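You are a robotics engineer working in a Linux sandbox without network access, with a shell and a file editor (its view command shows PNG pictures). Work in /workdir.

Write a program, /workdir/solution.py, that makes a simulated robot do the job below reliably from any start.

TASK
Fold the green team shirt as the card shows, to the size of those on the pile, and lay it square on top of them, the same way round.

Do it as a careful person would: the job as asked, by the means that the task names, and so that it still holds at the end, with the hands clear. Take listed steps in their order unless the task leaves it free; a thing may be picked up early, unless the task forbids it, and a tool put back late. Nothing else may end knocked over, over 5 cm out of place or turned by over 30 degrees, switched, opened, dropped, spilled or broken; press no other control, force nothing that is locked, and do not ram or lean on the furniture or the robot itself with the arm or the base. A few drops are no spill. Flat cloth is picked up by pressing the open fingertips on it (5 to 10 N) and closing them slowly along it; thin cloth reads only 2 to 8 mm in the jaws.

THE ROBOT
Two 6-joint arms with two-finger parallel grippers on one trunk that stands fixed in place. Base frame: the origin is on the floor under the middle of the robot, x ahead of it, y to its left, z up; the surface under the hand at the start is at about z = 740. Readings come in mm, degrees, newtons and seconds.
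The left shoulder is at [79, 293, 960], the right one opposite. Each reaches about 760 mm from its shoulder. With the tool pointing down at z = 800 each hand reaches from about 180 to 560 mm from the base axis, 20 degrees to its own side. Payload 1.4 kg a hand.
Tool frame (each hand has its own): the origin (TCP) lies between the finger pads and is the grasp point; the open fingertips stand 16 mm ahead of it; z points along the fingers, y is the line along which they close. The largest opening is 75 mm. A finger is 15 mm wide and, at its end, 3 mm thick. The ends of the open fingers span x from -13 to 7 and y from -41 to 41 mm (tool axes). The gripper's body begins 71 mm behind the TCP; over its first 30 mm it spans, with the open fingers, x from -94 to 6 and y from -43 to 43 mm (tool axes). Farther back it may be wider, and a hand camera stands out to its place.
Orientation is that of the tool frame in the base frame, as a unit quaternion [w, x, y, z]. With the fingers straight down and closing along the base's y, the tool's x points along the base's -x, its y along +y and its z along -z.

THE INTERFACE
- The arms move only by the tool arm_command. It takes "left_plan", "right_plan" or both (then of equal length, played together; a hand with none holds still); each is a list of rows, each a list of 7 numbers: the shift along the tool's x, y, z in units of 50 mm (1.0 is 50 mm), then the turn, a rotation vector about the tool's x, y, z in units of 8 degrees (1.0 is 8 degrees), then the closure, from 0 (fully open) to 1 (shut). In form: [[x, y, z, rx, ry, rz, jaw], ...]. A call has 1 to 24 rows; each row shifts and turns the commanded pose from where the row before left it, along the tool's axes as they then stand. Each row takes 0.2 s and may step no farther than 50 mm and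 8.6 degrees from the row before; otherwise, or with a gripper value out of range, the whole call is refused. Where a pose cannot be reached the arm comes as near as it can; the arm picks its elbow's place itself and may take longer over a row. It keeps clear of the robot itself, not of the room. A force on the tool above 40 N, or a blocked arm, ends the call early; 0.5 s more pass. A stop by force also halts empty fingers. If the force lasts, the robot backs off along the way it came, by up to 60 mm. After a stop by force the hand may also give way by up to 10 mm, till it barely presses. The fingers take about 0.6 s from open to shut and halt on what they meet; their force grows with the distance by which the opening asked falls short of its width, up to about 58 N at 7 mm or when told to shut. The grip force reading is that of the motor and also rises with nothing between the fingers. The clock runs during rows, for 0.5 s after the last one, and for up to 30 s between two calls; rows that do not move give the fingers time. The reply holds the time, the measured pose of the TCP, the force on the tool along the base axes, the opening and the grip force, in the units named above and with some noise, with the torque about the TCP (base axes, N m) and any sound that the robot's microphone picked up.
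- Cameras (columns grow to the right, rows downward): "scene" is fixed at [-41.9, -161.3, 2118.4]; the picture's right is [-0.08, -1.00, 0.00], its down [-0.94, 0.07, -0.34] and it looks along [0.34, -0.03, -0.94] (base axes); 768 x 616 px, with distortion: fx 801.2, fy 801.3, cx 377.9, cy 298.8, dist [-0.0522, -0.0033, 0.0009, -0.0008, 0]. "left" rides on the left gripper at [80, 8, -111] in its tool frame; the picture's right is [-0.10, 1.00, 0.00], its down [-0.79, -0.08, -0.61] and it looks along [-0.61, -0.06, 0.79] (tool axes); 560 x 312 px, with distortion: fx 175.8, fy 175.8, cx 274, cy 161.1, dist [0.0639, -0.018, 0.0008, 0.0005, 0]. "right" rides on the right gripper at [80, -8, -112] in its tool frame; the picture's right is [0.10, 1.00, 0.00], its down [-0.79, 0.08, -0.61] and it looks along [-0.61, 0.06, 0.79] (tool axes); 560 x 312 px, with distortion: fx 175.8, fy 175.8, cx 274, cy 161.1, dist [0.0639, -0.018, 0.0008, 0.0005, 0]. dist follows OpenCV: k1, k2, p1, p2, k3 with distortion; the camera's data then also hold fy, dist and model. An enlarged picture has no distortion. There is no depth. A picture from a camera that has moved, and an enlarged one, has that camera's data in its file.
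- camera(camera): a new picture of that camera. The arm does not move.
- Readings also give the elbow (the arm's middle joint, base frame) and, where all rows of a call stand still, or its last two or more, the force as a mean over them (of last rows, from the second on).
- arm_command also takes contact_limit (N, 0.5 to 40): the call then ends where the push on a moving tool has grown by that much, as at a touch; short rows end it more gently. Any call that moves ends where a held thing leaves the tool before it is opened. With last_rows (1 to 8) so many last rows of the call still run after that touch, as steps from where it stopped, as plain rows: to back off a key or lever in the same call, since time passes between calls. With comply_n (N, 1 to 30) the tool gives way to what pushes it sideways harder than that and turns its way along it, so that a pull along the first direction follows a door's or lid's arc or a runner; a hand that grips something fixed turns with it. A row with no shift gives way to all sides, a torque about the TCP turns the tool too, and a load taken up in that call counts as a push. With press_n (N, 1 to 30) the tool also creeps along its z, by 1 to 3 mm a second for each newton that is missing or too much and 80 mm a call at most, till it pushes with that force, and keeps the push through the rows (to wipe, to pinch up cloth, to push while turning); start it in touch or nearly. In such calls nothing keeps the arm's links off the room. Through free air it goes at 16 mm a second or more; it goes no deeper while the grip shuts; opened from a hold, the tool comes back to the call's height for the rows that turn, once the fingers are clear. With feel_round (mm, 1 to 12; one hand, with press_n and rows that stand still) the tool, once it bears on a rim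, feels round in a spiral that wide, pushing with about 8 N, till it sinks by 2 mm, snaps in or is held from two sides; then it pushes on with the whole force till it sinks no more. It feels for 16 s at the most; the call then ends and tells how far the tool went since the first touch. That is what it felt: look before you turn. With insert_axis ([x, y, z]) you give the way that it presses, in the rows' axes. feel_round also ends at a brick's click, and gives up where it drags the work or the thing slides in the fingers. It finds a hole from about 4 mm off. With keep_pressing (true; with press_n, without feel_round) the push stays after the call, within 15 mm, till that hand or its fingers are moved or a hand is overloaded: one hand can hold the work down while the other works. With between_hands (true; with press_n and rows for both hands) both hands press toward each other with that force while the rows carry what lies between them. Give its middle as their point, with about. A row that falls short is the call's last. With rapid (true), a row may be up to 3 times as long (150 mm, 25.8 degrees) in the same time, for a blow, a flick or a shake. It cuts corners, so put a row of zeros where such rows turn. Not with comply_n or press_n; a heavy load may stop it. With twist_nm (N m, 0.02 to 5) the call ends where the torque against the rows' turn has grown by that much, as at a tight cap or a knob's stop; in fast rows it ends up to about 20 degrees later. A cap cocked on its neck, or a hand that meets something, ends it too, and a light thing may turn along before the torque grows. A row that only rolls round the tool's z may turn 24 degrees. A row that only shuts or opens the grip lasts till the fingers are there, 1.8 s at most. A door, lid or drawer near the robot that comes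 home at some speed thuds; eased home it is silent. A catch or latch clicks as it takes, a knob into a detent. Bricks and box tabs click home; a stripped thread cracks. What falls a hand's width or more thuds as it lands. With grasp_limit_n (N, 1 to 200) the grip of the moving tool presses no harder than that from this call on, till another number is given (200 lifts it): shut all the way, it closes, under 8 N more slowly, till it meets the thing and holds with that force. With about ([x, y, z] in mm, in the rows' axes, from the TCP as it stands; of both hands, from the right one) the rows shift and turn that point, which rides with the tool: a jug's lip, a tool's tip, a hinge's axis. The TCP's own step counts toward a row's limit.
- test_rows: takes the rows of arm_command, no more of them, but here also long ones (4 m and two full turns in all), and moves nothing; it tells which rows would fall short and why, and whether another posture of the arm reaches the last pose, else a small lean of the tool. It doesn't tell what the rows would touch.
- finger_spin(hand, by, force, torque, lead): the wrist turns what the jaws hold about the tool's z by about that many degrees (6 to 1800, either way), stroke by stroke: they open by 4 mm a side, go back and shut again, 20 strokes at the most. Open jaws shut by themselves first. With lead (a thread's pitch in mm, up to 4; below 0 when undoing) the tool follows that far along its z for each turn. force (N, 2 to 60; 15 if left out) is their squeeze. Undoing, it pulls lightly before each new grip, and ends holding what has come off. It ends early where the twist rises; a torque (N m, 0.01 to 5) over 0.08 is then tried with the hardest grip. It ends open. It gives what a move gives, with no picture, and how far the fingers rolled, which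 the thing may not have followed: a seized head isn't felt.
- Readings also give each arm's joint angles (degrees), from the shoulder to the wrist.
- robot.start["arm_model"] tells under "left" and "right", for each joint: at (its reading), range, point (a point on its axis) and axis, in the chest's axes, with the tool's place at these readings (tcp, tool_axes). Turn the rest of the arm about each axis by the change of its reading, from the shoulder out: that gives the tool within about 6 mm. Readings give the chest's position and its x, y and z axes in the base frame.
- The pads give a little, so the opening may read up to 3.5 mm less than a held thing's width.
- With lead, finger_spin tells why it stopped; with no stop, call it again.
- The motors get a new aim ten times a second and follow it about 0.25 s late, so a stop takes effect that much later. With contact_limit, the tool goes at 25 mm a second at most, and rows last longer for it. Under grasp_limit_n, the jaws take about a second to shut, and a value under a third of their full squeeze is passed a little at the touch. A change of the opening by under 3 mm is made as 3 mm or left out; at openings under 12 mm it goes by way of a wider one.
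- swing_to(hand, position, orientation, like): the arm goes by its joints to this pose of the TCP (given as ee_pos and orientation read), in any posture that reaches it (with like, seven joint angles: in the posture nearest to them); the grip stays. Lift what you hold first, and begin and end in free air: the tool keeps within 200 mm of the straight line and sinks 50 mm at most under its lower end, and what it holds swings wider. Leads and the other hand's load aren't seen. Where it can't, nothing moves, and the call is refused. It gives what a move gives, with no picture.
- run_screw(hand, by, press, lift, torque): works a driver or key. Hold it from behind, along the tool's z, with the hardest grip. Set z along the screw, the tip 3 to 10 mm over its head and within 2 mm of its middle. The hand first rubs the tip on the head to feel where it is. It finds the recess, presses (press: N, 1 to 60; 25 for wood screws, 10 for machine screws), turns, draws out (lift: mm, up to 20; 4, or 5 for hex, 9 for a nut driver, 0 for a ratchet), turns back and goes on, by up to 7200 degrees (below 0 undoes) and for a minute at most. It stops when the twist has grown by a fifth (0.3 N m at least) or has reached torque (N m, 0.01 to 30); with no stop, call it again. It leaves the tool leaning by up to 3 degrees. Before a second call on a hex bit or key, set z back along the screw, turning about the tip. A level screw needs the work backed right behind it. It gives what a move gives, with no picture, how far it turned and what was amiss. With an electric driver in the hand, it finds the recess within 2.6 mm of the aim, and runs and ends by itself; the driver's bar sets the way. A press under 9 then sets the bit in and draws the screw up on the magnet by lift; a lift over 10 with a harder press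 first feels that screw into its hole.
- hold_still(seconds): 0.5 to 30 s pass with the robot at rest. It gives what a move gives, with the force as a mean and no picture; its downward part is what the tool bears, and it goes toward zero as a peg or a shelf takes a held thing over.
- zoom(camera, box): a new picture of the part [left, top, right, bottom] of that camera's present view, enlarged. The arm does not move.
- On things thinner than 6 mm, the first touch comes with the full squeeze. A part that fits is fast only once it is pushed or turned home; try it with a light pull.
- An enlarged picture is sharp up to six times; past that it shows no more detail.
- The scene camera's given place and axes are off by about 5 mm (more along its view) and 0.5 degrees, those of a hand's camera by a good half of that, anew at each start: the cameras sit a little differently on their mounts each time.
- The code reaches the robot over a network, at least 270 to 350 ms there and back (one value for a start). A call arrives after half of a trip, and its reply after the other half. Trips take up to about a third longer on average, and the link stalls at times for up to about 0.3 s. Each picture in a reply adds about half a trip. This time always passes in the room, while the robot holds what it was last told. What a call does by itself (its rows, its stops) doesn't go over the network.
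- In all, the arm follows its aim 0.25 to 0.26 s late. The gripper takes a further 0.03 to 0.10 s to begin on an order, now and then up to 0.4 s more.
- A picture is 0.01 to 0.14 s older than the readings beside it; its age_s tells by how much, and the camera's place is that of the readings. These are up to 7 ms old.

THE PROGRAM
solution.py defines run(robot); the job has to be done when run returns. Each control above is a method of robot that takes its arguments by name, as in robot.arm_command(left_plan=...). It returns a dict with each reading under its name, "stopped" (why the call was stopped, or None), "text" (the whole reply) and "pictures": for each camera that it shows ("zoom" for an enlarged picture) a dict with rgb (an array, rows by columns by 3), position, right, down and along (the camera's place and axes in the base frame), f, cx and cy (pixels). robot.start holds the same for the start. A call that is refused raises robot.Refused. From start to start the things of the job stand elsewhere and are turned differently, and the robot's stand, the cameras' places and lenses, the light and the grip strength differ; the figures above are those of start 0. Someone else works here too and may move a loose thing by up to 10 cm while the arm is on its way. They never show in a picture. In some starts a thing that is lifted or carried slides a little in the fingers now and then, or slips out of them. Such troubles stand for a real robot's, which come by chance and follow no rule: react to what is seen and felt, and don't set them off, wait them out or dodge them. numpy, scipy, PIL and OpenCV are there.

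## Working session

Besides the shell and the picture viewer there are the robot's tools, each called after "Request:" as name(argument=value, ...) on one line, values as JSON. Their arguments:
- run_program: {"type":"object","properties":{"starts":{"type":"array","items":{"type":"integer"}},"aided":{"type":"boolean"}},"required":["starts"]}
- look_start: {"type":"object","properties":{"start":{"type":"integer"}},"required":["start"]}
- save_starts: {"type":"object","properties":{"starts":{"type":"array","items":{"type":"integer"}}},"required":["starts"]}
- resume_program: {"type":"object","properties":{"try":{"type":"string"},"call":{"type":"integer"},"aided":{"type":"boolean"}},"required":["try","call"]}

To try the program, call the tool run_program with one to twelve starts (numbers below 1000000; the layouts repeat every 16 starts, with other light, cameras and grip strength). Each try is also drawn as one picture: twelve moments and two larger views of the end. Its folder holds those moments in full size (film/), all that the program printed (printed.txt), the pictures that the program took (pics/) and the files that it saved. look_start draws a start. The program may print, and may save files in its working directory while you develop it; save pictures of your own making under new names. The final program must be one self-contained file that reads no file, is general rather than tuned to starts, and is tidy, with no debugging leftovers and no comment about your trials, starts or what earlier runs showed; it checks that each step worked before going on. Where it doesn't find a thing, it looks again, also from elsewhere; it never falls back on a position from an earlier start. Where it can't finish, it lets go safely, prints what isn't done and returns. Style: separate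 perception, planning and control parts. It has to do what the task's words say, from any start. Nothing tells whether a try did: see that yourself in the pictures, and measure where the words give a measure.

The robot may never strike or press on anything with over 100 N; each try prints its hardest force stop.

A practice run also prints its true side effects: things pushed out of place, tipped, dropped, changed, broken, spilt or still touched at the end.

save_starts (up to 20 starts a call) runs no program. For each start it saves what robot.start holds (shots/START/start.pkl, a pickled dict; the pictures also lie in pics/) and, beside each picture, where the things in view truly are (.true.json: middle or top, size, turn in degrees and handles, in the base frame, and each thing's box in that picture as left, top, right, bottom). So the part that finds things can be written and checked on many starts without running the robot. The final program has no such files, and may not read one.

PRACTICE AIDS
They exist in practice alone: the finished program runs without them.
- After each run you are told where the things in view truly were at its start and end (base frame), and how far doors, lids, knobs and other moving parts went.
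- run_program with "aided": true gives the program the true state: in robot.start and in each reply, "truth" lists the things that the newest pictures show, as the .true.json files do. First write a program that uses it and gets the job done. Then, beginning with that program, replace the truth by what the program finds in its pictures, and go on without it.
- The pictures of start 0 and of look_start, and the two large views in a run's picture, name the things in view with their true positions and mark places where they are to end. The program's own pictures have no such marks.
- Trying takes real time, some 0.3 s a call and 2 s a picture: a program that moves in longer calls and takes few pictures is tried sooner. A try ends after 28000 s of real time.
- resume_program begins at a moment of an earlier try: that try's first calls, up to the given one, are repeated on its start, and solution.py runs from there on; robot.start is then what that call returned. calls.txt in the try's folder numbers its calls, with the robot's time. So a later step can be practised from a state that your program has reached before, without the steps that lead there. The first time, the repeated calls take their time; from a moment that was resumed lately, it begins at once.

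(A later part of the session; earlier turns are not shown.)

```bash
cd /workdir; cat src/b_perception.py
```

```text
# -------------------------------------------------------------- perception

HALF_SHIRT = [(0, 182), (294, 181), (281, 217), (378, 280), (418, 220),
              (452, 158), (486, 73), (498, 57), (486, 31), (481, 0)]
CUFF = np.array([359.0, 231.0])               # where a sleeve is pinched
RIM = TABLE + 4                               # the height of the spread shirt's rim
DISC_AREA = 520.0
MAP_CELL = 8.0
MAP_X, MAP_Y = np.meshgrid(np.arange(0, 1000, MAP_CELL),
                           np.arange(-900, 900, MAP_CELL), indexing="ij")


def mirrored(half):
    """A closed outline from its left half, given from hem to collar."""
    return np.array(list(half) + [(u, -v) for u, v in half[::-1] if v] + half[:1], float)


def spread_outline(_size=()):
    return mirrored(HALF_SHIRT)


def flank_outline(side, _size=()):
    """One side of the spread shirt, from the middle of the hem past the collar."""
    return np.r_[[(0, 0)], spread_outline()[:13]][::side] * [1, side]


def sleeve_outline(side, swing):
    """One sleeve and the collar; swing is the sleeve's shift (u, v) and its turn."""
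    outline = spread_outline()[2:13]
    outline[:3] = Frame(CUFF + swing[:2], swing[2]).at(*(outline[:3] - CUFF).T)[:, :2]
    outline[3] += 0.35 * np.asarray(swing[:2])
    return outline[::side] * [1, side]


def strip_outline(size):
    """The shirt with its sides in; size is its width at hem, waist and shoulders."""
    hem, waist, shoulder = np.divide(size, 2)
    top = np.interp(shoulder, [73, 158], [486, 452])
    return mirrored([(0, hem), (240, waist), (top, shoulder)] + HALF_SHIRT[6:])


def collar_outline(size):
    """The top end of that strip, which stays on the table as the hem rises."""
    outline = strip_outline(size)[1:-2]
    outline[[0, -1]] += 0.6 * (outline[[1, -2]] - outline[[0, -1]])
    return outline


def packet_outline(size):
    """The folded shirt about its middle; size is its length and width."""
    u, v = np.divide(size, 2)
    return mirrored([(-u, v - 10), (10 - u, v), (u - 15, v), (u, v - 15)])


def sample(image, pixels):
    x, y = np.nan_to_num(pixels, nan=-9).astype(np.float32).reshape(-1, 2).T
    return cv2.remap(image, x[None], y[None], cv2.INTER_LINEAR).reshape(pixels.shape[:-1])


class SceneCamera:
    """The fixed camera; error is a shift and a turn of its given place."""

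    spread = np.array([6, 6, 8, 0.5, 0.5, 0.5], float)

    def __init__(self):
        self.error = np.zeros(6)

    def stance(self, position, axes):
        return position, axes

    def place(self, stance, error):
        return stance[0] + error[:3], turned(error[3:]) @ stance[1]


class HandCamera:
    """A camera on a gripper; it shares the errors of its arm."""

    spread = Arm.spread

    def __init__(self, arm, tool, picture):
        self.arm, self.error = arm, arm.error
        self.offset = tool[1].T @ (np.asarray(picture["position"]) - tool[0])
        self.axes = tool[1].T @ picture_axes(picture)

    def stance(self, position, axes):
        tool = axes @ self.axes.T
        return inverse(self.arm.hand, position - tool @ self.offset, tool)[0]

    def place(self, stance, error):
        position, axes = self.arm.pose(stance, error)
        return position + axes @ (self.offset + error[9:]), axes @ self.axes


def picture_axes(picture):
    return np.column_stack([picture[k] for k in ("right", "down", "along")])


class View:
    """One picture: which pixels are cloth or table, and where the two meet."""

    def __init__(self, camera, picture):
        self.camera = camera
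        self.stance = camera.stance(np.asarray(picture["position"], float),
                                    picture_axes(picture))
        self.lens = np.array([[picture["f"], 0, picture["cx"]],
                              [0, picture.get("fy", picture["f"]), picture["cy"]],
                              [0, 0, 1]], float)
        self.dist = np.array(picture.get("dist", np.zeros(5)), float)
        self.rgb = cv2.GaussianBlur(picture["rgb"].astype(np.float32), (0, 0), 0.7)
        red, green, blue = cv2.split(self.rgb)
        self.greenness = (green - (red + blue) / 2) / (red + green + blue + 10)
        self.pale = np.minimum(np.minimum(red, green), blue)
        self.cloth = (self.greenness > 0.11) & (green > 1.15 * red)
        self.table = (self.greenness < 0.045) & (self.pale > max(0.6 * np.percentile(self.pale, 90), 70))
        self.rim, self.beyond_rim = self._find_rim()

    def _find_rim(self):
        """Rays to the cloth's rim against the table, and to a pixel outside."""
        mask = self.cloth.astype(np.uint8)
        contours = cv2.findContours(mask, cv2.RETR_LIST, cv2.CHAIN_APPROX_NONE)[0]
        contours = [c[::3, 0] for c in contours if len(c) > 60]
        if not contours:
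            return np.zeros((0, 3)), np.zeros((0, 3))
        pixels = np.concatenate(contours).astype(np.float32)
        soft = cv2.GaussianBlur(mask.astype(np.float32), (0, 0), 1.5)
        normal = -stacked(*[sample(cv2.Sobel(soft, -1, *d), pixels) for d in ((1, 0), (0, 1))])
        normal /= norm(normal)[:, None] + 1e-9
        inside, outside, farther = (sample(self.pale, pixels + k * normal) for k in (-3, 4, 12))
        bright = np.maximum(1.8 * inside + 15, 75)
        lit, shaded = outside > bright, (farther > bright) & (outside > inside)
        keep = (lit | shaded) & (sample(self.greenness, pixels + 4 * normal) < 0.05)
        profile = stacked(*[sample(self.pale, pixels + k * normal)
                            for k in np.arange(-2, 3.1, 0.5)])
        share = np.clip((profile - inside[:, None]) / (outside - inside + 1e-6)[:, None], 0, 1)
        pixels = (pixels + normal * np.where(lit, 3.25 - 0.5 * share.sum(1), 0.5)[:, None])[keep]
        return self.rays(pixels), self.rays(pixels + normal[keep])

    def rays(self, pixels):
        if len(pixels) == 0:
            return np.zeros((0, 3))
        flat = cv2.undistortPoints(np.asarray(pixels, float)[:, None], self.lens, self.dist)
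        return stacked(*flat[:, 0].T, 1)

    def place(self, error=None):
        return self.camera.place(self.stance, self.camera.error if error is None else error)

    def land(self, rays, height, error=None):
        """Where these rays meet a level plane."""
        origin, axes = self.place(error)
        way = rays @ axes.T
        return origin + way * ((height - origin[2]) / np.minimum(way[:, 2:], -1e-3))

    def pixels(self, points):
        origin, axes = self.place()
        local = (points - origin) @ axes
        flat = local[..., :2] / np.where(local[..., 2:] > 1, local[..., 2:], np.nan)
        r2 = dot(flat, flat)
        r2 = np.where(r2 < 3.6, r2, np.nan)
        flat = flat * (1 + self.dist[0] * r2 + self.dist[1] * r2 ** 2)[..., None]
        return flat * np.diag(self.lens)[:2] + self.lens[:2, 2]

    def hide(self, corners):
        """Leave out whatever shows within the solid that has these corners."""
        corners = np.asarray(corners, float)
        between = np.linspace(corners[:, None], corners[None], 9).reshape(-1, 3)
        pixels = self.pixels(between)
        pixels = pixels[np.isfinite(pixels).all(1)]
        if len(pixels) < 3:
            return
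        mask = np.zeros(self.cloth.shape, np.uint8)
        cv2.fillConvexPoly(mask, cv2.convexHull(pixels.astype(np.int32)), 1)
        self.cloth, self.table = self.cloth & (mask == 0), self.table & (mask == 0)
        if len(self.rim):
            origin, axes = self.place()
            keep = sample(mask, self.pixels(origin + 100 * self.rim @ axes.T)) == 0
            self.rim, self.beyond_rim = self.rim[keep], self.beyond_rim[keep]

    def from_above(self, image, points):
        x, y = cv2.split(np.nan_to_num(self.pixels(points), nan=-9).astype(np.float32))
        return cv2.remap(image, x, y, cv2.INTER_LINEAR)


def cloth_map(views, height):
    """A map of the table: 1 where cloth shows, -1 where the bare top does."""
    grid = stacked(MAP_X, MAP_Y, height)
    votes = [view.from_above(view.cloth.astype(np.float32) - view.table, grid) for view in views]
    return np.clip(np.sum(votes, 0), -1, 1)


def search(seen, outline, yaws, near, radius):
    """The place near a point at which an outline best matches the map.

    Returns its frame and a score, which is 1 for a full and perfect view.
    """
    half = int(norm(outline).max() / MAP_CELL) + 5
    allowed = np.hypot(MAP_X - near[0], MAP_Y - near[1]) <= radius
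    best = (None, -np.inf)
    for yaw in yaws:
        corners = Frame((0, 0), yaw).at(*outline.T)[:, [1, 0]] / MAP_CELL + half
        inside = np.zeros((2 * half + 1,) * 2, np.uint8)
        cv2.fillPoly(inside, [np.round(corners * 16).astype(np.int32)], 1, shift=4)
        band = cv2.dilate(inside, np.ones((7, 7), np.uint8)) - inside
        kernel = (inside / inside.sum() - band / band.sum()).astype(np.float32) / 2
        score = cv2.filter2D(seen, -1, kernel, borderType=cv2.BORDER_CONSTANT)
        cell = np.unravel_index(np.where(allowed, score, -9).argmax(), score.shape)
        if score[cell] > best[1]:
            best = Frame((MAP_X[cell], MAP_Y[cell]), yaw), float(score[cell])
    return best


def outline_sides(outline):
    """The start, the span and the outward normal of each side."""
    span = np.diff(outline, axis=0)
    return outline[:-1], span, stacked(-span[:, 1], span[:, 0]) / (norm(span)[:, None] + 1e-9)


def match_rim(view, frame, outline, height, gate, error=None):
    """Pair rim points with the outline's sides.

    Returns which points, their sides, their noise, and how far outside they
    seem because a thick edge, seen aslant, hides the table behind it.
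    """
    points = frame.uv(view.land(view.rim, height, error))
    outward = frame.uv(view.land(view.beyond_rim, height, error)) - points
    start, span, normal = outline_sides(outline)
    origin = view.place(error)[0]
    slant = (points - frame.uv(origin)) @ normal.T / (origin[2] - height)
    blur = (height - RIM) * np.maximum(slant, -0.3 * slant)
    bulge = (height - RIM) * (np.hypot(1, slant) - 1 + 0.5 * np.maximum(slant, 0))
    offset = points[:, None] - start - bulge[..., None] * normal
    share = np.clip(dot(offset, span) / (dot(span, span) + 1e-9), 0, 1)
    distance = norm(offset - share[..., None] * span)
    step = outward @ normal.T
    distance[step < 0.45 * norm(outward)[:, None]] = np.inf
    pairs = np.arange(len(points)), distance.argmin(1)
    pixel = step[pairs]
    index = np.flatnonzero((distance[pairs] < gate * np.clip(pixel, 1, 2.5)) & (pixel < 7))
    noise = norm(stacked(pixel, 1.5, blur[pairs]))
    return index, pairs[1][index], noise[index], bulge[pairs][index]


Fit = namedtuple("Fit", "frame size doubt")


def fit_outline(views, frame, shape, size=(), leeway=(), height=RIM,
                gates=(20, 14, 9, 6, 4, 4), calibrate=False):
    """Lay an outline, shape(size), on the rims that the views show.

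    leeway says how far each size may differ from the given one. With
    calibrate, the cameras' errors are found too. The result also holds the
    doubt that is left about the least certain corner.
    """
    cameras = list(dict.fromkeys(v.camera for v in views)) if calibrate else []
    own = 3 + len(size)
    ends = np.cumsum([own] + [len(c.error) for c in cameras])
    slot = {c: slice(a, b) for c, a, b in zip(cameras, ends, ends[1:])}
    x = np.concatenate([frame.origin[:2], [frame.yaw], size] + [c.error for c in cameras])
    expected = np.concatenate([x[:own], np.zeros(len(x) - own)])
    spread = np.concatenate([[40, 40, 12], leeway] + [c.spread for c in cameras])

    def error(view, x):
        return x[slot[view.camera]] if calibrate else None

    def misfit(points, sides, x):
        start, _, normal = outline_sides(shape(x[3:own]))
        return dot(Frame(x, x[2]).uv(points) - start[sides], normal[sides])

    for gate in gates:
        stiffness = np.diag(spread ** -2.0)
        pull = (expected - x) / spread ** 2
        outline = shape(x[3:own])
        for view in (v for v in views if len(v.rim)):
            index, sides, noise, bulge = match_rim(view, Frame(x, x[2]), outline, height, gate, error(view, x))
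            if len(index) < 8:
                continue
            points = view.land(view.rim[index], height, error(view, x))
            now = misfit(points, sides, x)
            slope = np.zeros((len(index), len(x)))
            for k, nudged in enumerate(x + 0.01 * np.eye(len(x))):
                if k < own:
                    slope[:, k] = (misfit(points, sides, nudged) - now) / 0.01
                elif slot[view.camera].start <= k < slot[view.camera].stop:
                    moved = view.land(view.rim[index], height, error(view, nudged))
                    slope[:, k] = (misfit(moved, sides, x) - now) / 0.01
            now -= bulge
            weight = min(1, 30 / len(index)) / noise ** 2 / (1 + (now / noise / gate * 3) ** 2)
            stiffness += slope.T @ (slope * weight[:, None])
            pull -= slope.T @ (now * weight)
        x = x + np.linalg.solve(stiffness, pull)
    for camera in cameras:
        camera.error[:] = x[slot[camera]]
    corners = np.array([Frame(y, y[2]).at(*shape(y[3:own]).T).ravel() for y in x + 0.01 * np.eye(own + 1, len(x), -1)])
    slope = (corners[1:] - corners[0]).T / 0.01
    doubt = np.sqrt(dot(slope @ np.linalg.inv(stiffness)[:own, :own], slope).max())
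    return Fit(Frame(x, x[2]), x[3:own], doubt)


def see_print(view, height):
    """The chest prints in a view, taken to lie level at about this height.

    Each is a frame at the print's disc, with u pointing away from its line of
    text, and the size of a pixel there.
    """
    red, green, blue = cv2.split(view.rgb)
    yellow = (blue < 0.55 * green) & (red > 0.92 * green) & (red > 70)
    _, _, stats, middles = cv2.connectedComponentsWithStats(yellow.astype(np.uint8))
    found = []
    for area, middle in zip(stats[1:, cv2.CC_STAT_AREA], middles[1:]):
        disc, right, below = view.land(view.rays(middle + np.eye(3, 2, -1)), height)
        pixel = np.sqrt(norm(np.cross(right - disc, below - disc)))
        if area < 12 or not 0.45 < area * pixel ** 2 / DISC_AREA < 1.8:
            continue
        ring = disc + np.array([[16], [26]])[..., None] * heading(np.arange(0, 360, 10))
        if view.from_above(view.greenness, ring)[1].mean() < 0.1:
            continue
        white, ground = np.median(view.from_above(view.pale, ring), 1)
        yaws = np.arange(0, 360, 2.0)
        reach, along = np.arange(-54, -17, 2.0), np.r_[-56:-19:2, 20:57:2]
        grid = (disc + reach[:, None, None, None] * heading(yaws)[:, None]
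                + along[:, None] * heading(yaws + 90)[:, None])
        ink = view.from_above(view.pale, grid.reshape(len(reach), -1, 3))
        ink = ink.reshape(len(reach), len(yaws), 2, -1).mean(-1) - ground
        line = (ink[7:12].mean(0) - np.maximum(ink[:3].mean(0), ink[-3:].mean(0))).min(-1)
        if white < ground + 30 or line.max() < 0.12 * (white - ground):
            continue
        ink = np.maximum(ink[:, line.argmax()] - 0.3 * line.max(), 1e-3)
        right_end, left_end = reach @ ink / ink.sum(0)
        yaw = yaws[line.argmax()] + np.degrees((right_end - left_end) / 76)
        found.append((Frame(disc, yaw, height), pixel))
    return found


def locate_print(views, height, near, radius, doubt=15.0):
    """The frame of the print near a point, or None if no view shows one.

    Its height is found from the views too; doubt is how far from the given
    height it may be.
    """
    stiffness, pull = np.diag([0, 0, doubt ** -2.0]), UP * height / doubt ** 2
    facing = np.zeros(3)
    for view in views:
        for frame, pixel in see_print(view, height):
            if norm(frame.uv(near)) < radius:
                way = frame.origin - view.place()[0]
                weight = 1 / (1 + pixel ** 2 + (dot(way, way) / 250 ** 2))
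                across = weight * (np.eye(3) - np.outer(way, way) / dot(way, way))
                stiffness, pull = stiffness + across, pull + across @ frame.origin
                facing += weight * frame.u
    if not facing.any():
        return None
    disc = np.linalg.solve(stiffness, pull)
    return Frame(disc, bearing(facing), disc[2])


def covered(views, frame, corner, size):
    """The share of a patch of the table that the views show under cloth."""
    u, v = np.meshgrid(*np.linspace(corner, np.add(corner, size), 8).T)
    cloth, table = (sum(view.from_above(getattr(view, kind).astype(np.float32), frame.at(u, v, 3)).sum()
                        for view in views) for kind in ("cloth", "table"))
    return (cloth + 1) / (cloth + table + 2)


def bare_area(view, frame, outline, slack=12):
    """The area in cm2 well within an outline in which a view shows bare table."""
    low, high = outline.min(0) - slack, outline.max(0) + slack
    u, v = np.mgrid[low[0]:high[0]:4, low[1]:high[1]:4]
    inside = np.zeros(u.shape, np.uint8)
    cv2.fillPoly(inside, [np.round((outline - low)[:, ::-1] * 4).astype(np.int32)], 1, shift=4)
    inside = cv2.erode(inside, np.ones((slack // 2 + 1,) * 2, np.uint8)) > 0
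    table = view.from_above(view.table.astype(np.float32), frame.at(u, v, RIM - TABLE))
    return 0.16 * (inside & (table > 0.5)).sum()
```

```bash
cd /workdir; cat src/c_planning.py
```

```text
# ---------------------------------------------------------------- planning

Pose = namedtuple("Pose", "position axes gap")
OPEN = 75.0
FOLDED = np.array([244.0, 215.0, 21.0])       # length, width, thickness
CORNERS = np.array([[1, 1], [1, -1], [-1, -1], [-1, 1]])
SHIRT_MIDDLE = np.array([255.0, 0.0])
CORNER = (30.0, 158.0)                        # where a side is pinched (u, v)
CORNER_IN = (30.0, 42.0, 19.0)                # and where that pinch is let go (u, v, z)
CUFF_IN = (361.0, -6.0, 26.0)
SWING = np.array([-29.0, -30.0, 13.0])        # of a sleeve, as the corner below it goes in
BLADE_LEAN = -39.5                            # lays the fingers' long edges level
ROOM = 8.0                                    # the margin that a path should keep


def fingertips(axes):
    """The tool point with which the ends of the fingers meet the table."""
    return stacked(-7 * np.clip(6 * axes[..., 2, 0], -1, 1), 0, 16)


def blades(axes):
    """The middle of the fingers' long edges, as a tool point."""
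    return np.broadcast_to([-51.0, 0.0, -19.0], axes.shape[:-1])


def placed(point, axes, gap=OPEN, touch=fingertips):
    return Pose(point - dot(axes, touch(axes)[..., None, :]), axes, gap)


def touching(pose, touch=fingertips):
    return pose.position + pose.axes @ touch(pose.axes)


def shifted(pose, shift=0.0, gap=None):
    return Pose(pose.position + shift, pose.axes, pose.gap if gap is None else gap)


def pressed(arm, pose, force, touch=fingertips):
    """The aim that holds a pose against the table with that force."""
    joints = arm.pressing(arm.joints(pose.position, pose.axes), touch(pose.axes), force)
    return Pose(*arm.pose(joints), pose.gap)


def line(a, b, rows):
    turn = turn_between(a.axes, b.axes)
    return [Pose(a.position + s * (b.position - a.position), a.axes @ turned(s * turn),
                 a.gap + s * (b.gap - a.gap)) for s in np.arange(1, rows + 1) / rows]


def rows_between(a, b, step=49.0, turn=8.5):
    return int(max(norm(a.position - b.position) / step,
                   norm(turn_between(a.axes, b.axes)) / turn)) + 1


def swing(arm, a, b, rows=None):
    """A path through free air along which the joints move evenly."""
    rows = rows or rows_between(a, b, 42, 7.5)
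    first, last = arm.joints(a.position, a.axes), arm.joints(b.position, b.axes)
    return [Pose(*arm.pose(first + s * (last - first)), a.gap + s * (b.gap - a.gap))
            for s in np.arange(1, rows + 1) / rows]


def room(arm, path):
    return arm.margin(np.array([p.position for p in path]), np.array([p.axes for p in path])).min()


def raised(arm, pose):
    """The pose lifted clear of the cloth, and tipped as far as the arm needs."""
    tips = np.arange(-12, 13, 4)
    position, axes = pose.position + 70 * UP, pose.axes @ turned(stacked(0, tips, 0))
    cost = abs(tips) + 10 * np.maximum(ROOM - arm.margin(position, axes), 0)
    return Pose(position, axes[cost.argmin()], pose.gap)


Stroke = namedtuple("Stroke", "arm path force touch room")


def plan_stroke(arm, points, angles, force, gap=OPEN, touch=fingertips):
    """Press the fingers on the cloth and draw them along these points."""
    path = follow(points, angles, gap, touch)
    ends = [path[0], path[-1]]
    ends = [raised(arm, pose) for pose in ends] + [pressed(arm, pose, force, touch) for pose in ends]
    return Stroke(arm, path, force, touch, min(room(arm, path + ends), ROOM))


def steer(arm, points, wish, leeway):
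    """The angles nearest to the wished ones at which the arm follows the points.

    leeway gives a step and a number of steps for each of yaw, lean and roll.
    """
    points = np.atleast_2d(points)
    steps = np.stack(np.meshgrid(*[np.arange(-n, n + 1) for _, n in leeway]), -1).reshape(-1, 3)
    angles = np.broadcast_to(wish, points.shape)[:, None] + steps * [s for s, _ in leeway]
    poses = placed(points[:, None], orient(angles))
    cost = dot(steps, steps) + 30 * np.maximum(ROOM - arm.margin(poses.position, poses.axes), 0)
    total, before = cost[0], []
    if len(points) > 1:
        jump = 4.0 * norm(steps[:, None] - steps) ** 2
        for here in cost[1:]:
            before.append((total[:, None] + jump).argmin(0))
            total = (total[:, None] + jump).min(0) + here
    choice = [total.argmin()]
    for links in before[::-1]:
        choice.insert(0, links[choice[0]])
    return angles[np.arange(len(points)), choice]


def follow(points, angles, gap=0.0, touch=fingertips):
    return [placed(p, axes, gap, touch) for p, axes in zip(points, orient(angles))]


class Grip:
    """A pinch: one finger stays at the point, the other gathers cloth up to it.

    That one starts the given way from the point, by as much as the opening.
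    """

    def __init__(self, arm, point, way, angles, opening):
        self.arm, self.point, self.opening = arm, point, opening
        self.angles, self.axes = angles, orient(angles)
        self.way = self.axes[:, 1] * np.sign(self.axes[:, 1] @ way)

    def pose(self, height=0.0, gap=None):
        gap = self.opening if gap is None else gap
        level = self.way * [1, 1, 0]
        lift = height + abs(self.way[2]) * gap / 2
        return placed(self.point + level * gap / 2 + UP * lift, self.axes, gap)

    def approach(self):
        return [self.pose(70), self.pose(50), self.pose(30)]

    def closing(self, force):
        start, end = (pressed(self.arm, self.pose(0, gap), force) for gap in (self.opening, 0))
        return (line(self.pose(30), self.pose(), 3) + line(self.pose(), start, 2) + [start]
                + line(start, end, 6) + [end] * 2)


def letting_go(end, onward, sweep, back):
    """Open away from the cloth, brush its gathered edge out and rise."""
    across = end.axes[:, 1] * np.sign(end.axes[:, 1] @ onward)
    opened = shifted(end, 15 * across + UP * max(0, -30 * across[2]), 30.0)
    swept = shifted(opened, sweep * onward)
    return (line(end, opened, 2) + [opened] + line(opened, swept, 3)
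            + line(swept, shifted(swept, back + 45 * UP), 2))


def arc(start, end, rise, rows):
    """Points of a half turn from start to end; rise is 1 for a half circle."""
    angle = np.linspace(0, np.pi, rows + 1)[:, None]
    return (start + (end - start) * (1 - np.cos(angle)) / 2
            + UP * rise * norm(end - start) / 2 * np.sin(angle))


Flip = namedtuple("Flip", "grip force carry release room")

# Ways to pinch, taken in turn while the fingers come up empty: how much deeper
# in the cloth, the roll that sets the gathering finger lower, and the push.
Knack = namedtuple("Knack", "deeper dip force")
KNACKS = [Knack(0, 2, 6), Knack(14, -2, 8), Knack(8, 6, 8), Knack(22, 1, 10)]


def plan_flip(arm, shirt, side, start, end, knack, opening, first, last, leeway, rise, sweep, rows):
    """Pinch the shirt at (u, v) on one side and turn that part over, inward.

    first and last are the wished angles of the hand at the two ends.
    """
    inward = -side * shirt.v
    du, dv = knack.deeper * (SHIRT_MIDDLE - start) / norm(SHIRT_MIDDLE - start)
    here = shirt.at(start[0] + du, side * (start[1] + dv))
    there = shirt.at(end[0] + du, side * (end[1] - dv), end[2])
    opening, first = opening - dv, np.subtract(first, [0, 0, knack.dip * side])
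    angles, = steer(arm, here - inward * opening / 2, first, leeway[:2] + [(1, 0)])
    last, = steer(arm, there + inward * (sweep + 12), np.add(last, [first[0] - angles[0], 0, 0]), leeway)
    grip = Grip(arm, here, -inward, angles, opening)
    carry = follow(arc(here + 8 * UP, there, rise, rows), np.linspace(angles, last, rows + 1))
    outward = heading(bearing(there - BASE[arm.hand]))
    back = -35 * outward * (norm(there - BASE[arm.hand]) > 500)
    release = letting_go(carry[-1], inward, sweep, back)
    return Flip(grip, knack.force, carry, release, room(arm, grip.approach() + [grip.pose()] + carry + release))


def plan_corner(arm, shirt, side, _size=(), knack=KNACKS[0]):
    """Take the shirt's side near the hem and lay it in."""
    return plan_flip(arm, shirt, side, CORNER, CORNER_IN, knack, opening=44,
                     first=(shirt.yaw, -6, 0), last=(shirt.yaw, -6, 20 * side),
                     leeway=[(6, 5), (6, 5), (8, 4)], rise=0.7, sweep=22, rows=10)


def plan_sleeve(arm, shirt, side, swing=SWING, knack=KNACKS[0]):
    """Take a sleeve by its cuff and lay it across, the shirt's side with it."""
    return plan_flip(arm, shirt, side, CUFF + swing[:2], CUFF_IN, knack, opening=46,
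                     first=(shirt.yaw + (25 + swing[2]) * side, 8, 0), last=(shirt.yaw - 25 * side, 8, 20 * side),
                     leeway=[(5, 7), (8, 6), (8, 6)], rise=0.4, sweep=35, rows=16)


def best_plan(planner, arms, shirt, side, *details):
    """The plan for the arm on that side, or for the other if it has more room."""
    near, far = (planner(arms[hand], shirt, side, *details) for hand in list(SIDE)[::side])
    return near if near.room >= min(far.room, ROOM - 2) else far


# How an edge is pinched: how far in the finger that stays and the one that gathers
# come down, and the tilt that swings both away from the robot. At the packet the
# outer finger stands fast on the table, so that no layer slips out beneath it.
Bite = namedtuple("Bite", "stay gather tilt")
HEM_BITE, COLLAR_BITE = Bite(32.0, -16.0, 0.0), Bite(6.0, 72.0, 5.0)
INSET = 25.0                                  # how far from the edge's ends
NARROW_HEM, NARROW_COLLAR = 170.0, 205.0


def leans_apart(width):
    """The leans at which two hands at the ends of an edge clear one another."""
    leans = np.arange(19, 35, 3)
    gaps = width - 2 * INSET + heading(leans) @ [-202, 174, 0]
    return leans[(gaps >= 20) | (leans == leans[-1])]


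def plan_edge_grips(arms, edge, bite, width, lean):
    """Pinches near both ends of an edge that faces the robot."""
    grips = {}
    for hand, side in SIDE.items():
        point, across = edge.at(bite.stay, side * (width / 2 - INSET)), (bite.gather - bite.stay) * edge.u
        wish = (edge.yaw - 90 * side, lean, bite.tilt * side)
        angles, = steer(arms[hand], point + across / 2, wish, [(1, 0), (1, 0), (3, 8)])
        grips[hand] = Grip(arms[hand], point, across, angles, norm(across))
    return grips


def edge_room(arms, edge, bite, width=FOLDED[1]):
    """The room for those pinches, less for hands that cannot keep their tilt."""
    return min(room(g.arm, g.approach()[1:] + [g.pose(), g.pose(0, 0)]) - abs(g.angles[2] - bite.tilt * SIDE[hand]) / 2
               for hand, g in plan_edge_grips(arms, edge, bite, width, 26).items())


def plan_pair(grips, middles, yaws, tilts=0.0, taut=10.0):
    """Carry both pinches along a path of their midpoint, the edge taut between."""
    lifted = np.clip((np.maximum.accumulate(middles[:, 2]) - TABLE) / 60, 0, 1)
    half = norm(grips["left"].point - grips["right"].point) / 2 + taut * lifted
    yaws, paths = np.broadcast_to(yaws, half.shape), {}
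    for hand, grip in grips.items():
        side = SIDE[hand]
        points = middles + side * half[:, None] * heading(yaws + 90)
        wish = stacked(yaws - 90 * side, grip.angles[1], side * tilts)
        paths[hand] = follow(points, steer(grip.arm, points, wish, [(1, 0), (1, 0), (4, 12)]))
    return paths


def pair_release(paths, onward):
    """Let go at each path's last pose but one, and brush the edge out to its last."""
    released = {}
    for hand, (*carry, last, swept) in paths.items():
        opened, swept = shifted(last, 15 * onward, 30.0), shifted(swept, gap=30.0)
        released[hand] = (carry + [last] * 2 + line(last, opened, 2) + [opened] + line(opened, swept, 3)
                          + line(swept, shifted(swept, 50 * UP - 30 * onward), 2))
    return released


def pair_room(grips, paths):
    return min(room(grips[hand].arm, path) for hand, path in paths.items())


HEM_TOP = np.array([265.0, 270.0])            # the x and the height to which the hem rises
COLLAR_TIP = 498.0
HEM_END = np.array([433.0, 32.0])             # the u and the height at which it is let go


def hem_top(strip):
    return (HEM_TOP[0] - strip.origin[0]) / strip.u[0]


def plan_hem_lift(grips, strip):
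    """Raise the hem, which draws the collar within reach; also tell where that goes."""
    middles = np.linspace(strip.at(HEM_BITE.stay, 0, 8), strip.at(hem_top(strip), 0, HEM_TOP[1]), 12)
    return plan_pair(grips, middles, strip.yaw), strip.moved(hem_top(strip) + 71 - HEM_TOP[1])


def plan_hem_fold(grips, strip, drawn):
    """Swing the raised hem down on the collar, where that now lies, and let go."""
    end, aside = strip.uv(drawn.at(HEM_END[0] - HEM_BITE.stay, 0))
    fold = strip.uv(drawn.at(COLLAR_TIP - FOLDED[0] + 10, 0))[0]
    top, hang = hem_top(strip), FOLDED[0] - HEM_BITE.stay - 10
    angle = np.linspace(0, np.pi / 2, 13)
    u = np.r_[top, (top + fold) / 2, fold + (end - fold) * np.sin(angle), end + HEM_BITE.stay + 13]
    z = np.r_[HEM_TOP[1], (HEM_TOP[1] + hang) / 2, HEM_END[1] + (hang - HEM_END[1]) * np.cos(angle), HEM_END[1]]
    return pair_release(plan_pair(grips, strip.at(u, np.linspace(0, aside, len(u)), z), strip.yaw), strip.u)


def plan_slide(arms, shirt, shift):
    """Draw the spread shirt along by a fingertip near its leading edge."""
    way = shift / norm(shift)
    start, span, _ = outline_sides(spread_outline())
    rim = np.linspace(start, start + span, 30).reshape(-1, 2) - SHIRT_MIDDLE
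    lead = rim[np.argmax(rim @ way / norm(rim))]
    plans = []
    for arm, share in product(arms.values(), (0.85, 0.75, 0.65)):
        first = SHIRT_MIDDLE + share * lead
        points = shirt.at(*np.linspace(first, first + shift, int(norm(shift) / 12) + 3).T)
        yaw = bearing(points[0] - BASE[arm.hand])
        angles = max((steer(arm, p, (yaw, 5, 0), [(1, 0), (4, 12), (1, 0)])[0] for p in points[[0, -1]]),
                     key=lambda a: abs(a[1] - 5))
        plans.append((plan_stroke(arm, points, [angles] * len(points), 6, gap=0.0), abs(angles[1]) / 20 - 10 * share))
    return max(plans, key=lambda plan: plan[0].room - plan[1])[0]


def working_room(arms, shirt):
    """The least room that any pinch on the spread shirt would leave."""
    nearest = shirt.at(0, np.array([-1, 1]) * HALF_SHIRT[0][1])[:, 0].min()
    least = min(edge_room(arms, shirt.moved(-10), HEM_BITE, NARROW_HEM) - 4, nearest - PLATFORM[1, 0] - 55)
    for side in (-1, 1):
        for planner in (plan_corner, plan_sleeve):
            if least > -4:
                least = min(least, best_plan(planner, arms, shirt, side).room)
    return least


def choose_shift(arms, shirt):
    """The shortest slide (u, v) that brings the whole shirt within easy reach."""
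    if working_room(arms, shirt) >= 2:
        return np.zeros(2)
    best = np.array([min(250 + 2 * abs(shirt.yaw), 272), np.clip(shirt.origin[1], -60, 200)])
    shifts = [shirt.uv(best + [x, y]) for x in (0, 12, -10) for y in (0, -25, 25)]
    rooms = [min(working_room(arms, shirt.moved(*s)), 3) - abs(s[1]) / 25 for s in shifts]
    return shifts[np.argmax(rooms)]


SPIN_GAIN = 0.8                               # the share of the hand's turn that the packet follows
CREEP = 3.0                                   # how far it slips to the right as the pile goes back
HANG = 200.0                                  # how far it hangs below the fingers
LAY_END = np.array([60.0, 14.0])              # where on the pile they let go, and how high
BRUSH_END = 122.0                             # how far they then brush the collar end out
LAY_TILT = 16.0


def plan_spin(arm, packet, goal):
    """Turn and shift the packet under the open fingertips; it lags the turn."""
    turn = np.clip(wrap(goal.yaw - packet.yaw) / SPIN_GAIN, -200, 200)
    rows = int(max(abs(turn) / 8, norm(goal.origin - packet.origin) / 20)) + 3
    points = np.linspace(packet.at(0, 0, 8), goal.at(0, 0, 8), rows)
    yaws = bearing(points - BASE[arm.hand]).mean() + turn * np.linspace(-0.5, 0.5, rows)
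    angles = steer(arm, points, stacked(yaws, 13, 0), [(1, 0), (3, 6), (3, 2)])
    return plan_stroke(arm, points, angles, 6)


def collar_edge(packet):
    """The collar end of a packet that lies with that end towards the robot."""
    return packet.frame.moved(packet.size[0] / 2, 0, 180)


def lay_points(pile):
    """Down in front of the pile, then away over it so that the fold trails; with the tilts."""
    share = np.linspace(0, 1, 15)
    near, end, low = -FOLDED[0] / 2 - 15, *LAY_END
    sinking = low + (HANG - 25 - low) * (1 - np.minimum(share / 0.95, 1) ** 2)
    points = pile.at(np.r_[near + 30, near, near, near + (end - near) * share, BRUSH_END], CREEP,
                     np.r_[HANG + 25, HANG + 20, HANG - 5, sinking, low])
    return points, np.r_[0, 0, 0, share, 1] * LAY_TILT


def peel_points(edge):
    return np.linspace(edge.at(COLLAR_BITE.stay, 0, 8), edge.at(90, 0, 85), 7)


def plan_peel(grips, edge):
    """Raise the packet's collar end, just enough to bare the table where it lay."""
    return plan_pair(grips, peel_points(edge), edge.yaw, COLLAR_BITE.tilt, taut=6)


def plan_put_back(grips, edge):
    points = edge.at([90, 75, 60, 45, -10], 0, [85, 62, 40, 24, 24])
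    return pair_release(plan_pair(grips, points, edge.yaw, taut=6), -edge.u)


def plan_lay(grips, edge, pile):
    """Lift the peeled packet off the table, carry it over and lay it on the pile."""
    lay, tilts = lay_points(pile)
    top = edge.at(100, 0, lay[0, 2] - TABLE)
    lift = np.linspace(peel_points(edge)[-1], top, 9)
    share = (1 - np.cos(np.linspace(0, np.pi, 14)[1:-1])) / 2
    carry = top + share[:, None] * (lay[0] - top)
    yaws = edge.yaw + wrap(pile.yaw - edge.yaw) * np.r_[np.zeros(len(lift)), share, np.ones(len(lay))]
    tilts = np.r_[np.linspace(COLLAR_BITE.tilt, 0, len(lift)), 0 * share, tilts]
    return pair_release(plan_pair(grips, np.r_[lift, carry, lay], yaws, tilts, taut=6), pile.u)


def lay_room(arms, pile):
    """The least room that the two hands have while they lay the packet on this pile."""
    grips = plan_edge_grips(arms, Frame((350, 0), 0), COLLAR_BITE, FOLDED[1], 22)
    points, tilts = (values[[1, 3, 10, -2, -1]] for values in lay_points(pile))
    paths = plan_pair(grips, points, pile.yaw, tilts, taut=0)
    tilt = max(abs(pose.axes[:, 2] @ pile.u) for path in paths.values() for pose in path)
    return min(pair_room(grips, paths), 28 - np.degrees(np.arcsin(tilt)))


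def choose_pile_place(arms, pile):
    """The nearest place for the pile at which both hands reach all over it."""
    if lay_room(arms, pile) >= 4:
        return pile
    places = [Frame((x, y), np.clip(pile.yaw, -13, 8), pile.origin[2])
              for x in range(360, 450, 20) for y in range(-300, -90, 20)]
    for place in sorted(places, key=lambda p: norm(p.origin - pile.origin)):
        if min(lay_room(arms, place.moved(u, v)) for u, v in ((-12, -12), (12, -12))) >= 4:
            return place
    raise GiveUp("there is no place at which both hands reach the pile")


def clearance(packet, pile):
    """The gap between a packet and a pile that lie at these frames."""
    corners = CORNERS * FOLDED[:2] / 2
    rim = np.linspace(corners, np.roll(corners, 1, 0), 8).reshape(-1, 2)
    return (abs(pile.uv(packet.at(*rim.T))) - FOLDED[:2] / 2).max(1).min()


def choose_turning_place(place):
    """Where to leave the packet: collar towards the robot, beside the pile's place."""
    goals = [Frame((428, y), 176) for y in range(60, 200, 10)]
    return next((goal for goal in goals if clearance(goal, place) > 60), goals[-1])


def plan_drag(arm, start, goal, height, force):
    """Slide the pile under the open fingers, laid flat and across its way if they can be."""
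    share = np.linspace(0, 1, int(norm(goal.origin - start.origin) / 16) + 4)
    share = (share + (1 - np.cos(np.pi * share)) / 2) / 2
    way, turn = goal.origin - start.origin, wrap(goal.yaw - start.yaw)
    swing = bearing(start.origin + way / 2 - BASE[arm.hand])
    plans = []
    for offset in (0, 30, -30):
        points = start.at(0, offset, height) + share[:, None] * way
        for yaw in swing + np.arange(-90, 91, 10):
            angles = stacked(yaw + turn * (share - 0.5), BLADE_LEAN, 0)
            askew = abs(np.sin(np.radians(yaw - bearing(way))))
            plans.append((plan_stroke(arm, points, angles, force, touch=blades), 2 * askew + abs(offset) / 15))
    return max(plans, key=lambda plan: plan[0].room - plan[1])[0]
```

```bash
cd /workdir; cat src/d_control.py
```

```text
# ----------------------------------------------------------------- control

PARK = {hand: Pose(np.array([300.0, 480.0 * s, 980.0]), orient((20 * s, 10, 0)), OPEN)
        for hand, s in SIDE.items()}
REST = {hand: Pose(np.array([320.0, 100.0 + 160 * s, 980.0]), orient((0, 0, 0)), OPEN)
        for hand, s in SIDE.items()}
MOST_ROWS = 24
SHORTFALL = re.compile(r"(left|right) hand out of reach.*?row (\d+).*?short by ([\d.]+) mm")


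class Stopped(Exception):
    """A move ended early, or the fingers are empty."""


def plan_rows(start, path):
    """The rows of arm_command that lead from a pose along a path."""
    return [[float(x) for x in (*a.axes.T @ (b.position - a.position) / 50,
                                *turn_between(a.axes, b.axes) / 8,
                                np.clip(1 - b.gap / OPEN, 0, 1))]
            for a, b in zip([start] + path, path)]


class Body:
    """The robot's arms and cameras, driven in true poses rather than readings."""

    def __init__(self, robot):
        self.robot, self.state = robot, robot.start
        self.arms = {hand: Arm(hand) for hand in SIDE}
        self.aims = {hand: self._reading(hand) for hand in SIDE}
        self.cameras = {hand: HandCamera(self.arms[hand], self.aims[hand], self.state["pictures"][hand])
                        for hand in SIDE}
        self.cameras["scene"] = SceneCamera()

    def _reading(self, hand):
        w, x, y, z = self.state[hand + "_orientation"]
        return Pose(np.array(self.state[hand + "_ee_pos"], float),
                    Rotation.from_quat([x, y, z, w]).as_matrix(), self.opening(hand))

    def _true(self, hand, pose):
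        return Pose(*self.arms[hand].pose(inverse(hand, pose.position, pose.axes)[0]), pose.gap)

    def _motor(self, hand, pose):
        return Pose(*forward(hand, self.arms[hand].joints(pose.position, pose.axes)), pose.gap)

    def aim(self, hand):
        """Where the hand was last sent."""
        return self._true(hand, self.aims[hand])

    def pose(self, hand):
        """Where the hand has got to."""
        return self._true(hand, self._reading(hand))

    def opening(self, hand):
        return float(self.state[hand + "_opening"])

    def look(self, *names):
        return [View(self.cameras[name], self.robot.camera(camera=name)["pictures"][name])
                for name in names]

    def reaches(self, paths):
        """Whether the robot itself finds every pose of these paths in reach."""
        plans = {hand + "_plan": plan_rows(self.aims[hand], [self._motor(hand, p) for p in path])
                 for hand, path in paths.items()}
        return "fall short" not in self.robot.test_rows(**plans)["text"]

    def _steps(self, goals):
        """Lead each hand through its motor poses in steps that fit in a row."""
        steps = {hand: [self.aims[hand]] for hand in goals}
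        for k in range(max(map(len, goals.values()))):
            ends = {hand: path[min(k, len(path) - 1)] for hand, path in goals.items()}
            rows = max(rows_between(steps[hand][-1], ends[hand]) for hand in goals)
            for hand in goals:
                steps[hand] += line(steps[hand][-1], ends[hand], rows)
        return {hand: path[1:] for hand, path in steps.items()}

    def play(self, paths):
        """Run the hands' paths together; raise Stopped if they end early.

        A few poses that are barely out of reach are passed over.
        """
        goals = {hand: [self._motor(hand, pose) for pose in path] for hand, path in paths.items()}
        missed = 0.0
        while any(goals.values()):
            steps = self._steps(goals)
            total = max(map(len, steps.values()))
            count = int(np.ceil(total / np.ceil(total / MOST_ROWS)))
            self.state = self.robot.arm_command(
                **{hand + "_plan": plan_rows(self.aims[hand], steps[hand][:count]) for hand in paths})
            short = {}
            for hand, row, distance in SHORTFALL.findall(self.state["text"]):
                short[hand], count = float(distance), min(count, int(row))
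            for hand in paths:
                self.aims[hand] = steps[hand][count - 1]
                if self.state["stopped"] or hand in short:
                    self.aims[hand] = self._reading(hand)._replace(gap=self.aims[hand].gap)
            missed += sum(distance + 5 for distance in short.values())
            if self.state["stopped"] or missed > 80:
                raise Stopped(self.state["stopped"] or "a pose was out of reach")
            goals = {hand: steps[hand][count:] for hand in paths}

    def swings(self, goals):
        """Paths of equal length that take the hands to these poses."""
        rows = max(rows_between(self.aim(hand), goal, 42, 7.5) for hand, goal in goals.items())
        return {hand: swing(self.arms[hand], self.aim(hand), goal, rows) for hand, goal in goals.items()}

    def go(self, goals):
        self.play(self.swings(goals))

    def hover(self, grips):
        """Bring the opened fingers to just above their pinches."""
        paths = self.swings({grip.arm.hand: grip.approach()[0] for grip in grips})
        self.play({grip.arm.hand: paths[grip.arm.hand] + grip.approach() for grip in grips})

    def pinch(self, grips, force):
        """Press the open fingers down and close them on the cloth."""
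        self.play({grip.arm.hand: grip.closing(force) for grip in grips})
        for grip in grips:
            if self.opening(grip.arm.hand) < 0.9:
                raise Stopped("the %s hand holds no cloth" % grip.arm.hand)

    def stroke(self, plan, amends=0):
        """Press the fingers on the cloth and draw them along a path.

        The soft arm lags under a load; amends is how often that is made up for.
        """
        arm, path, force, touch, _ = plan
        hand, first, last = arm.hand, path[0], shifted(path[-1], 4 * UP)
        above = raised(arm, first)
        self.go({hand: above, OTHER[hand]: PARK[OTHER[hand]]})
        down = [pressed(arm, pose, force, touch) for pose in path]
        self.play({hand: line(above, first, 4) + line(first, down[0], 2) + down + down[-1:]})
        for _ in range(amends):
            lag = (touching(last, touch) - touching(self.pose(hand), touch)) * [1, 1, 0]
            if 4 < norm(lag) < 60:
                self.play({hand: line(self.aim(hand), shifted(self.aim(hand), lag), 3)})
        self.play({hand: line(self.aim(hand), down[-1], 2) + line(down[-1], last, 2)
                   + line(last, raised(arm, last), 3)})

    def flip(self, plan):
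        """Pinch part of the shirt, turn it over and let it go."""
        hand = plan.grip.arm.hand
        self.go({OTHER[hand]: PARK[OTHER[hand]]})
        self.hover([plan.grip])
        self.pinch([plan.grip], plan.force)
        self.play({hand: line(self.aim(hand), plan.carry[0], 2) + plan.carry[1:] + plan.release})

    def take_edge(self, edge, bite, width, force):
        """Pinch an edge near both its ends, leaning no more than the arms need."""
        for lean in leans_apart(width):
            grips = plan_edge_grips(self.arms, edge, bite, width, lean)
            if self.reaches({hand: [shifted(pose, -8 * SIDE[hand] * edge.v)
                                    for pose in (g.pose(70), g.pose(30), g.pose(), g.pose(8, 0))]
                             for hand, g in grips.items()}):
                break
        self.hover(grips.values())
        self.pinch(grips.values(), force)
        return grips

    @contextmanager
    def attempt(self):
        """Let go if what is done within is stopped, so that it can be tried anew."""
        try:
            yield
        except Stopped as trouble:
            print("Letting go:", trouble)
            self.let_go()

    def let_go(self):
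        """Open the hands where they are, and lift them clear as far as they go."""
        for hand in SIDE:
            eased = shifted(self.pose(hand), 12 * UP, self.aim(hand).gap)
            with suppress(Stopped, self.robot.Refused):
                self.play({hand: [eased] * 2 + [shifted(eased, gap=max(eased.gap, 40.0))] * 4})
        for hand in SIDE:
            opened = self.aim(hand)
            clear = shifted(opened, UP * max(TABLE + 170 - opened.position[2], 0))
            inward = -heading(bearing(clear.position - BASE[hand]))
            for _ in range(12):
                if inverse(hand, clear.position, clear.axes)[1] < 12:
                    clear = shifted(clear, 8 * inward)
            with suppress(Stopped, self.robot.Refused):
                self.play({hand: line(opened, clear, 6)})
```

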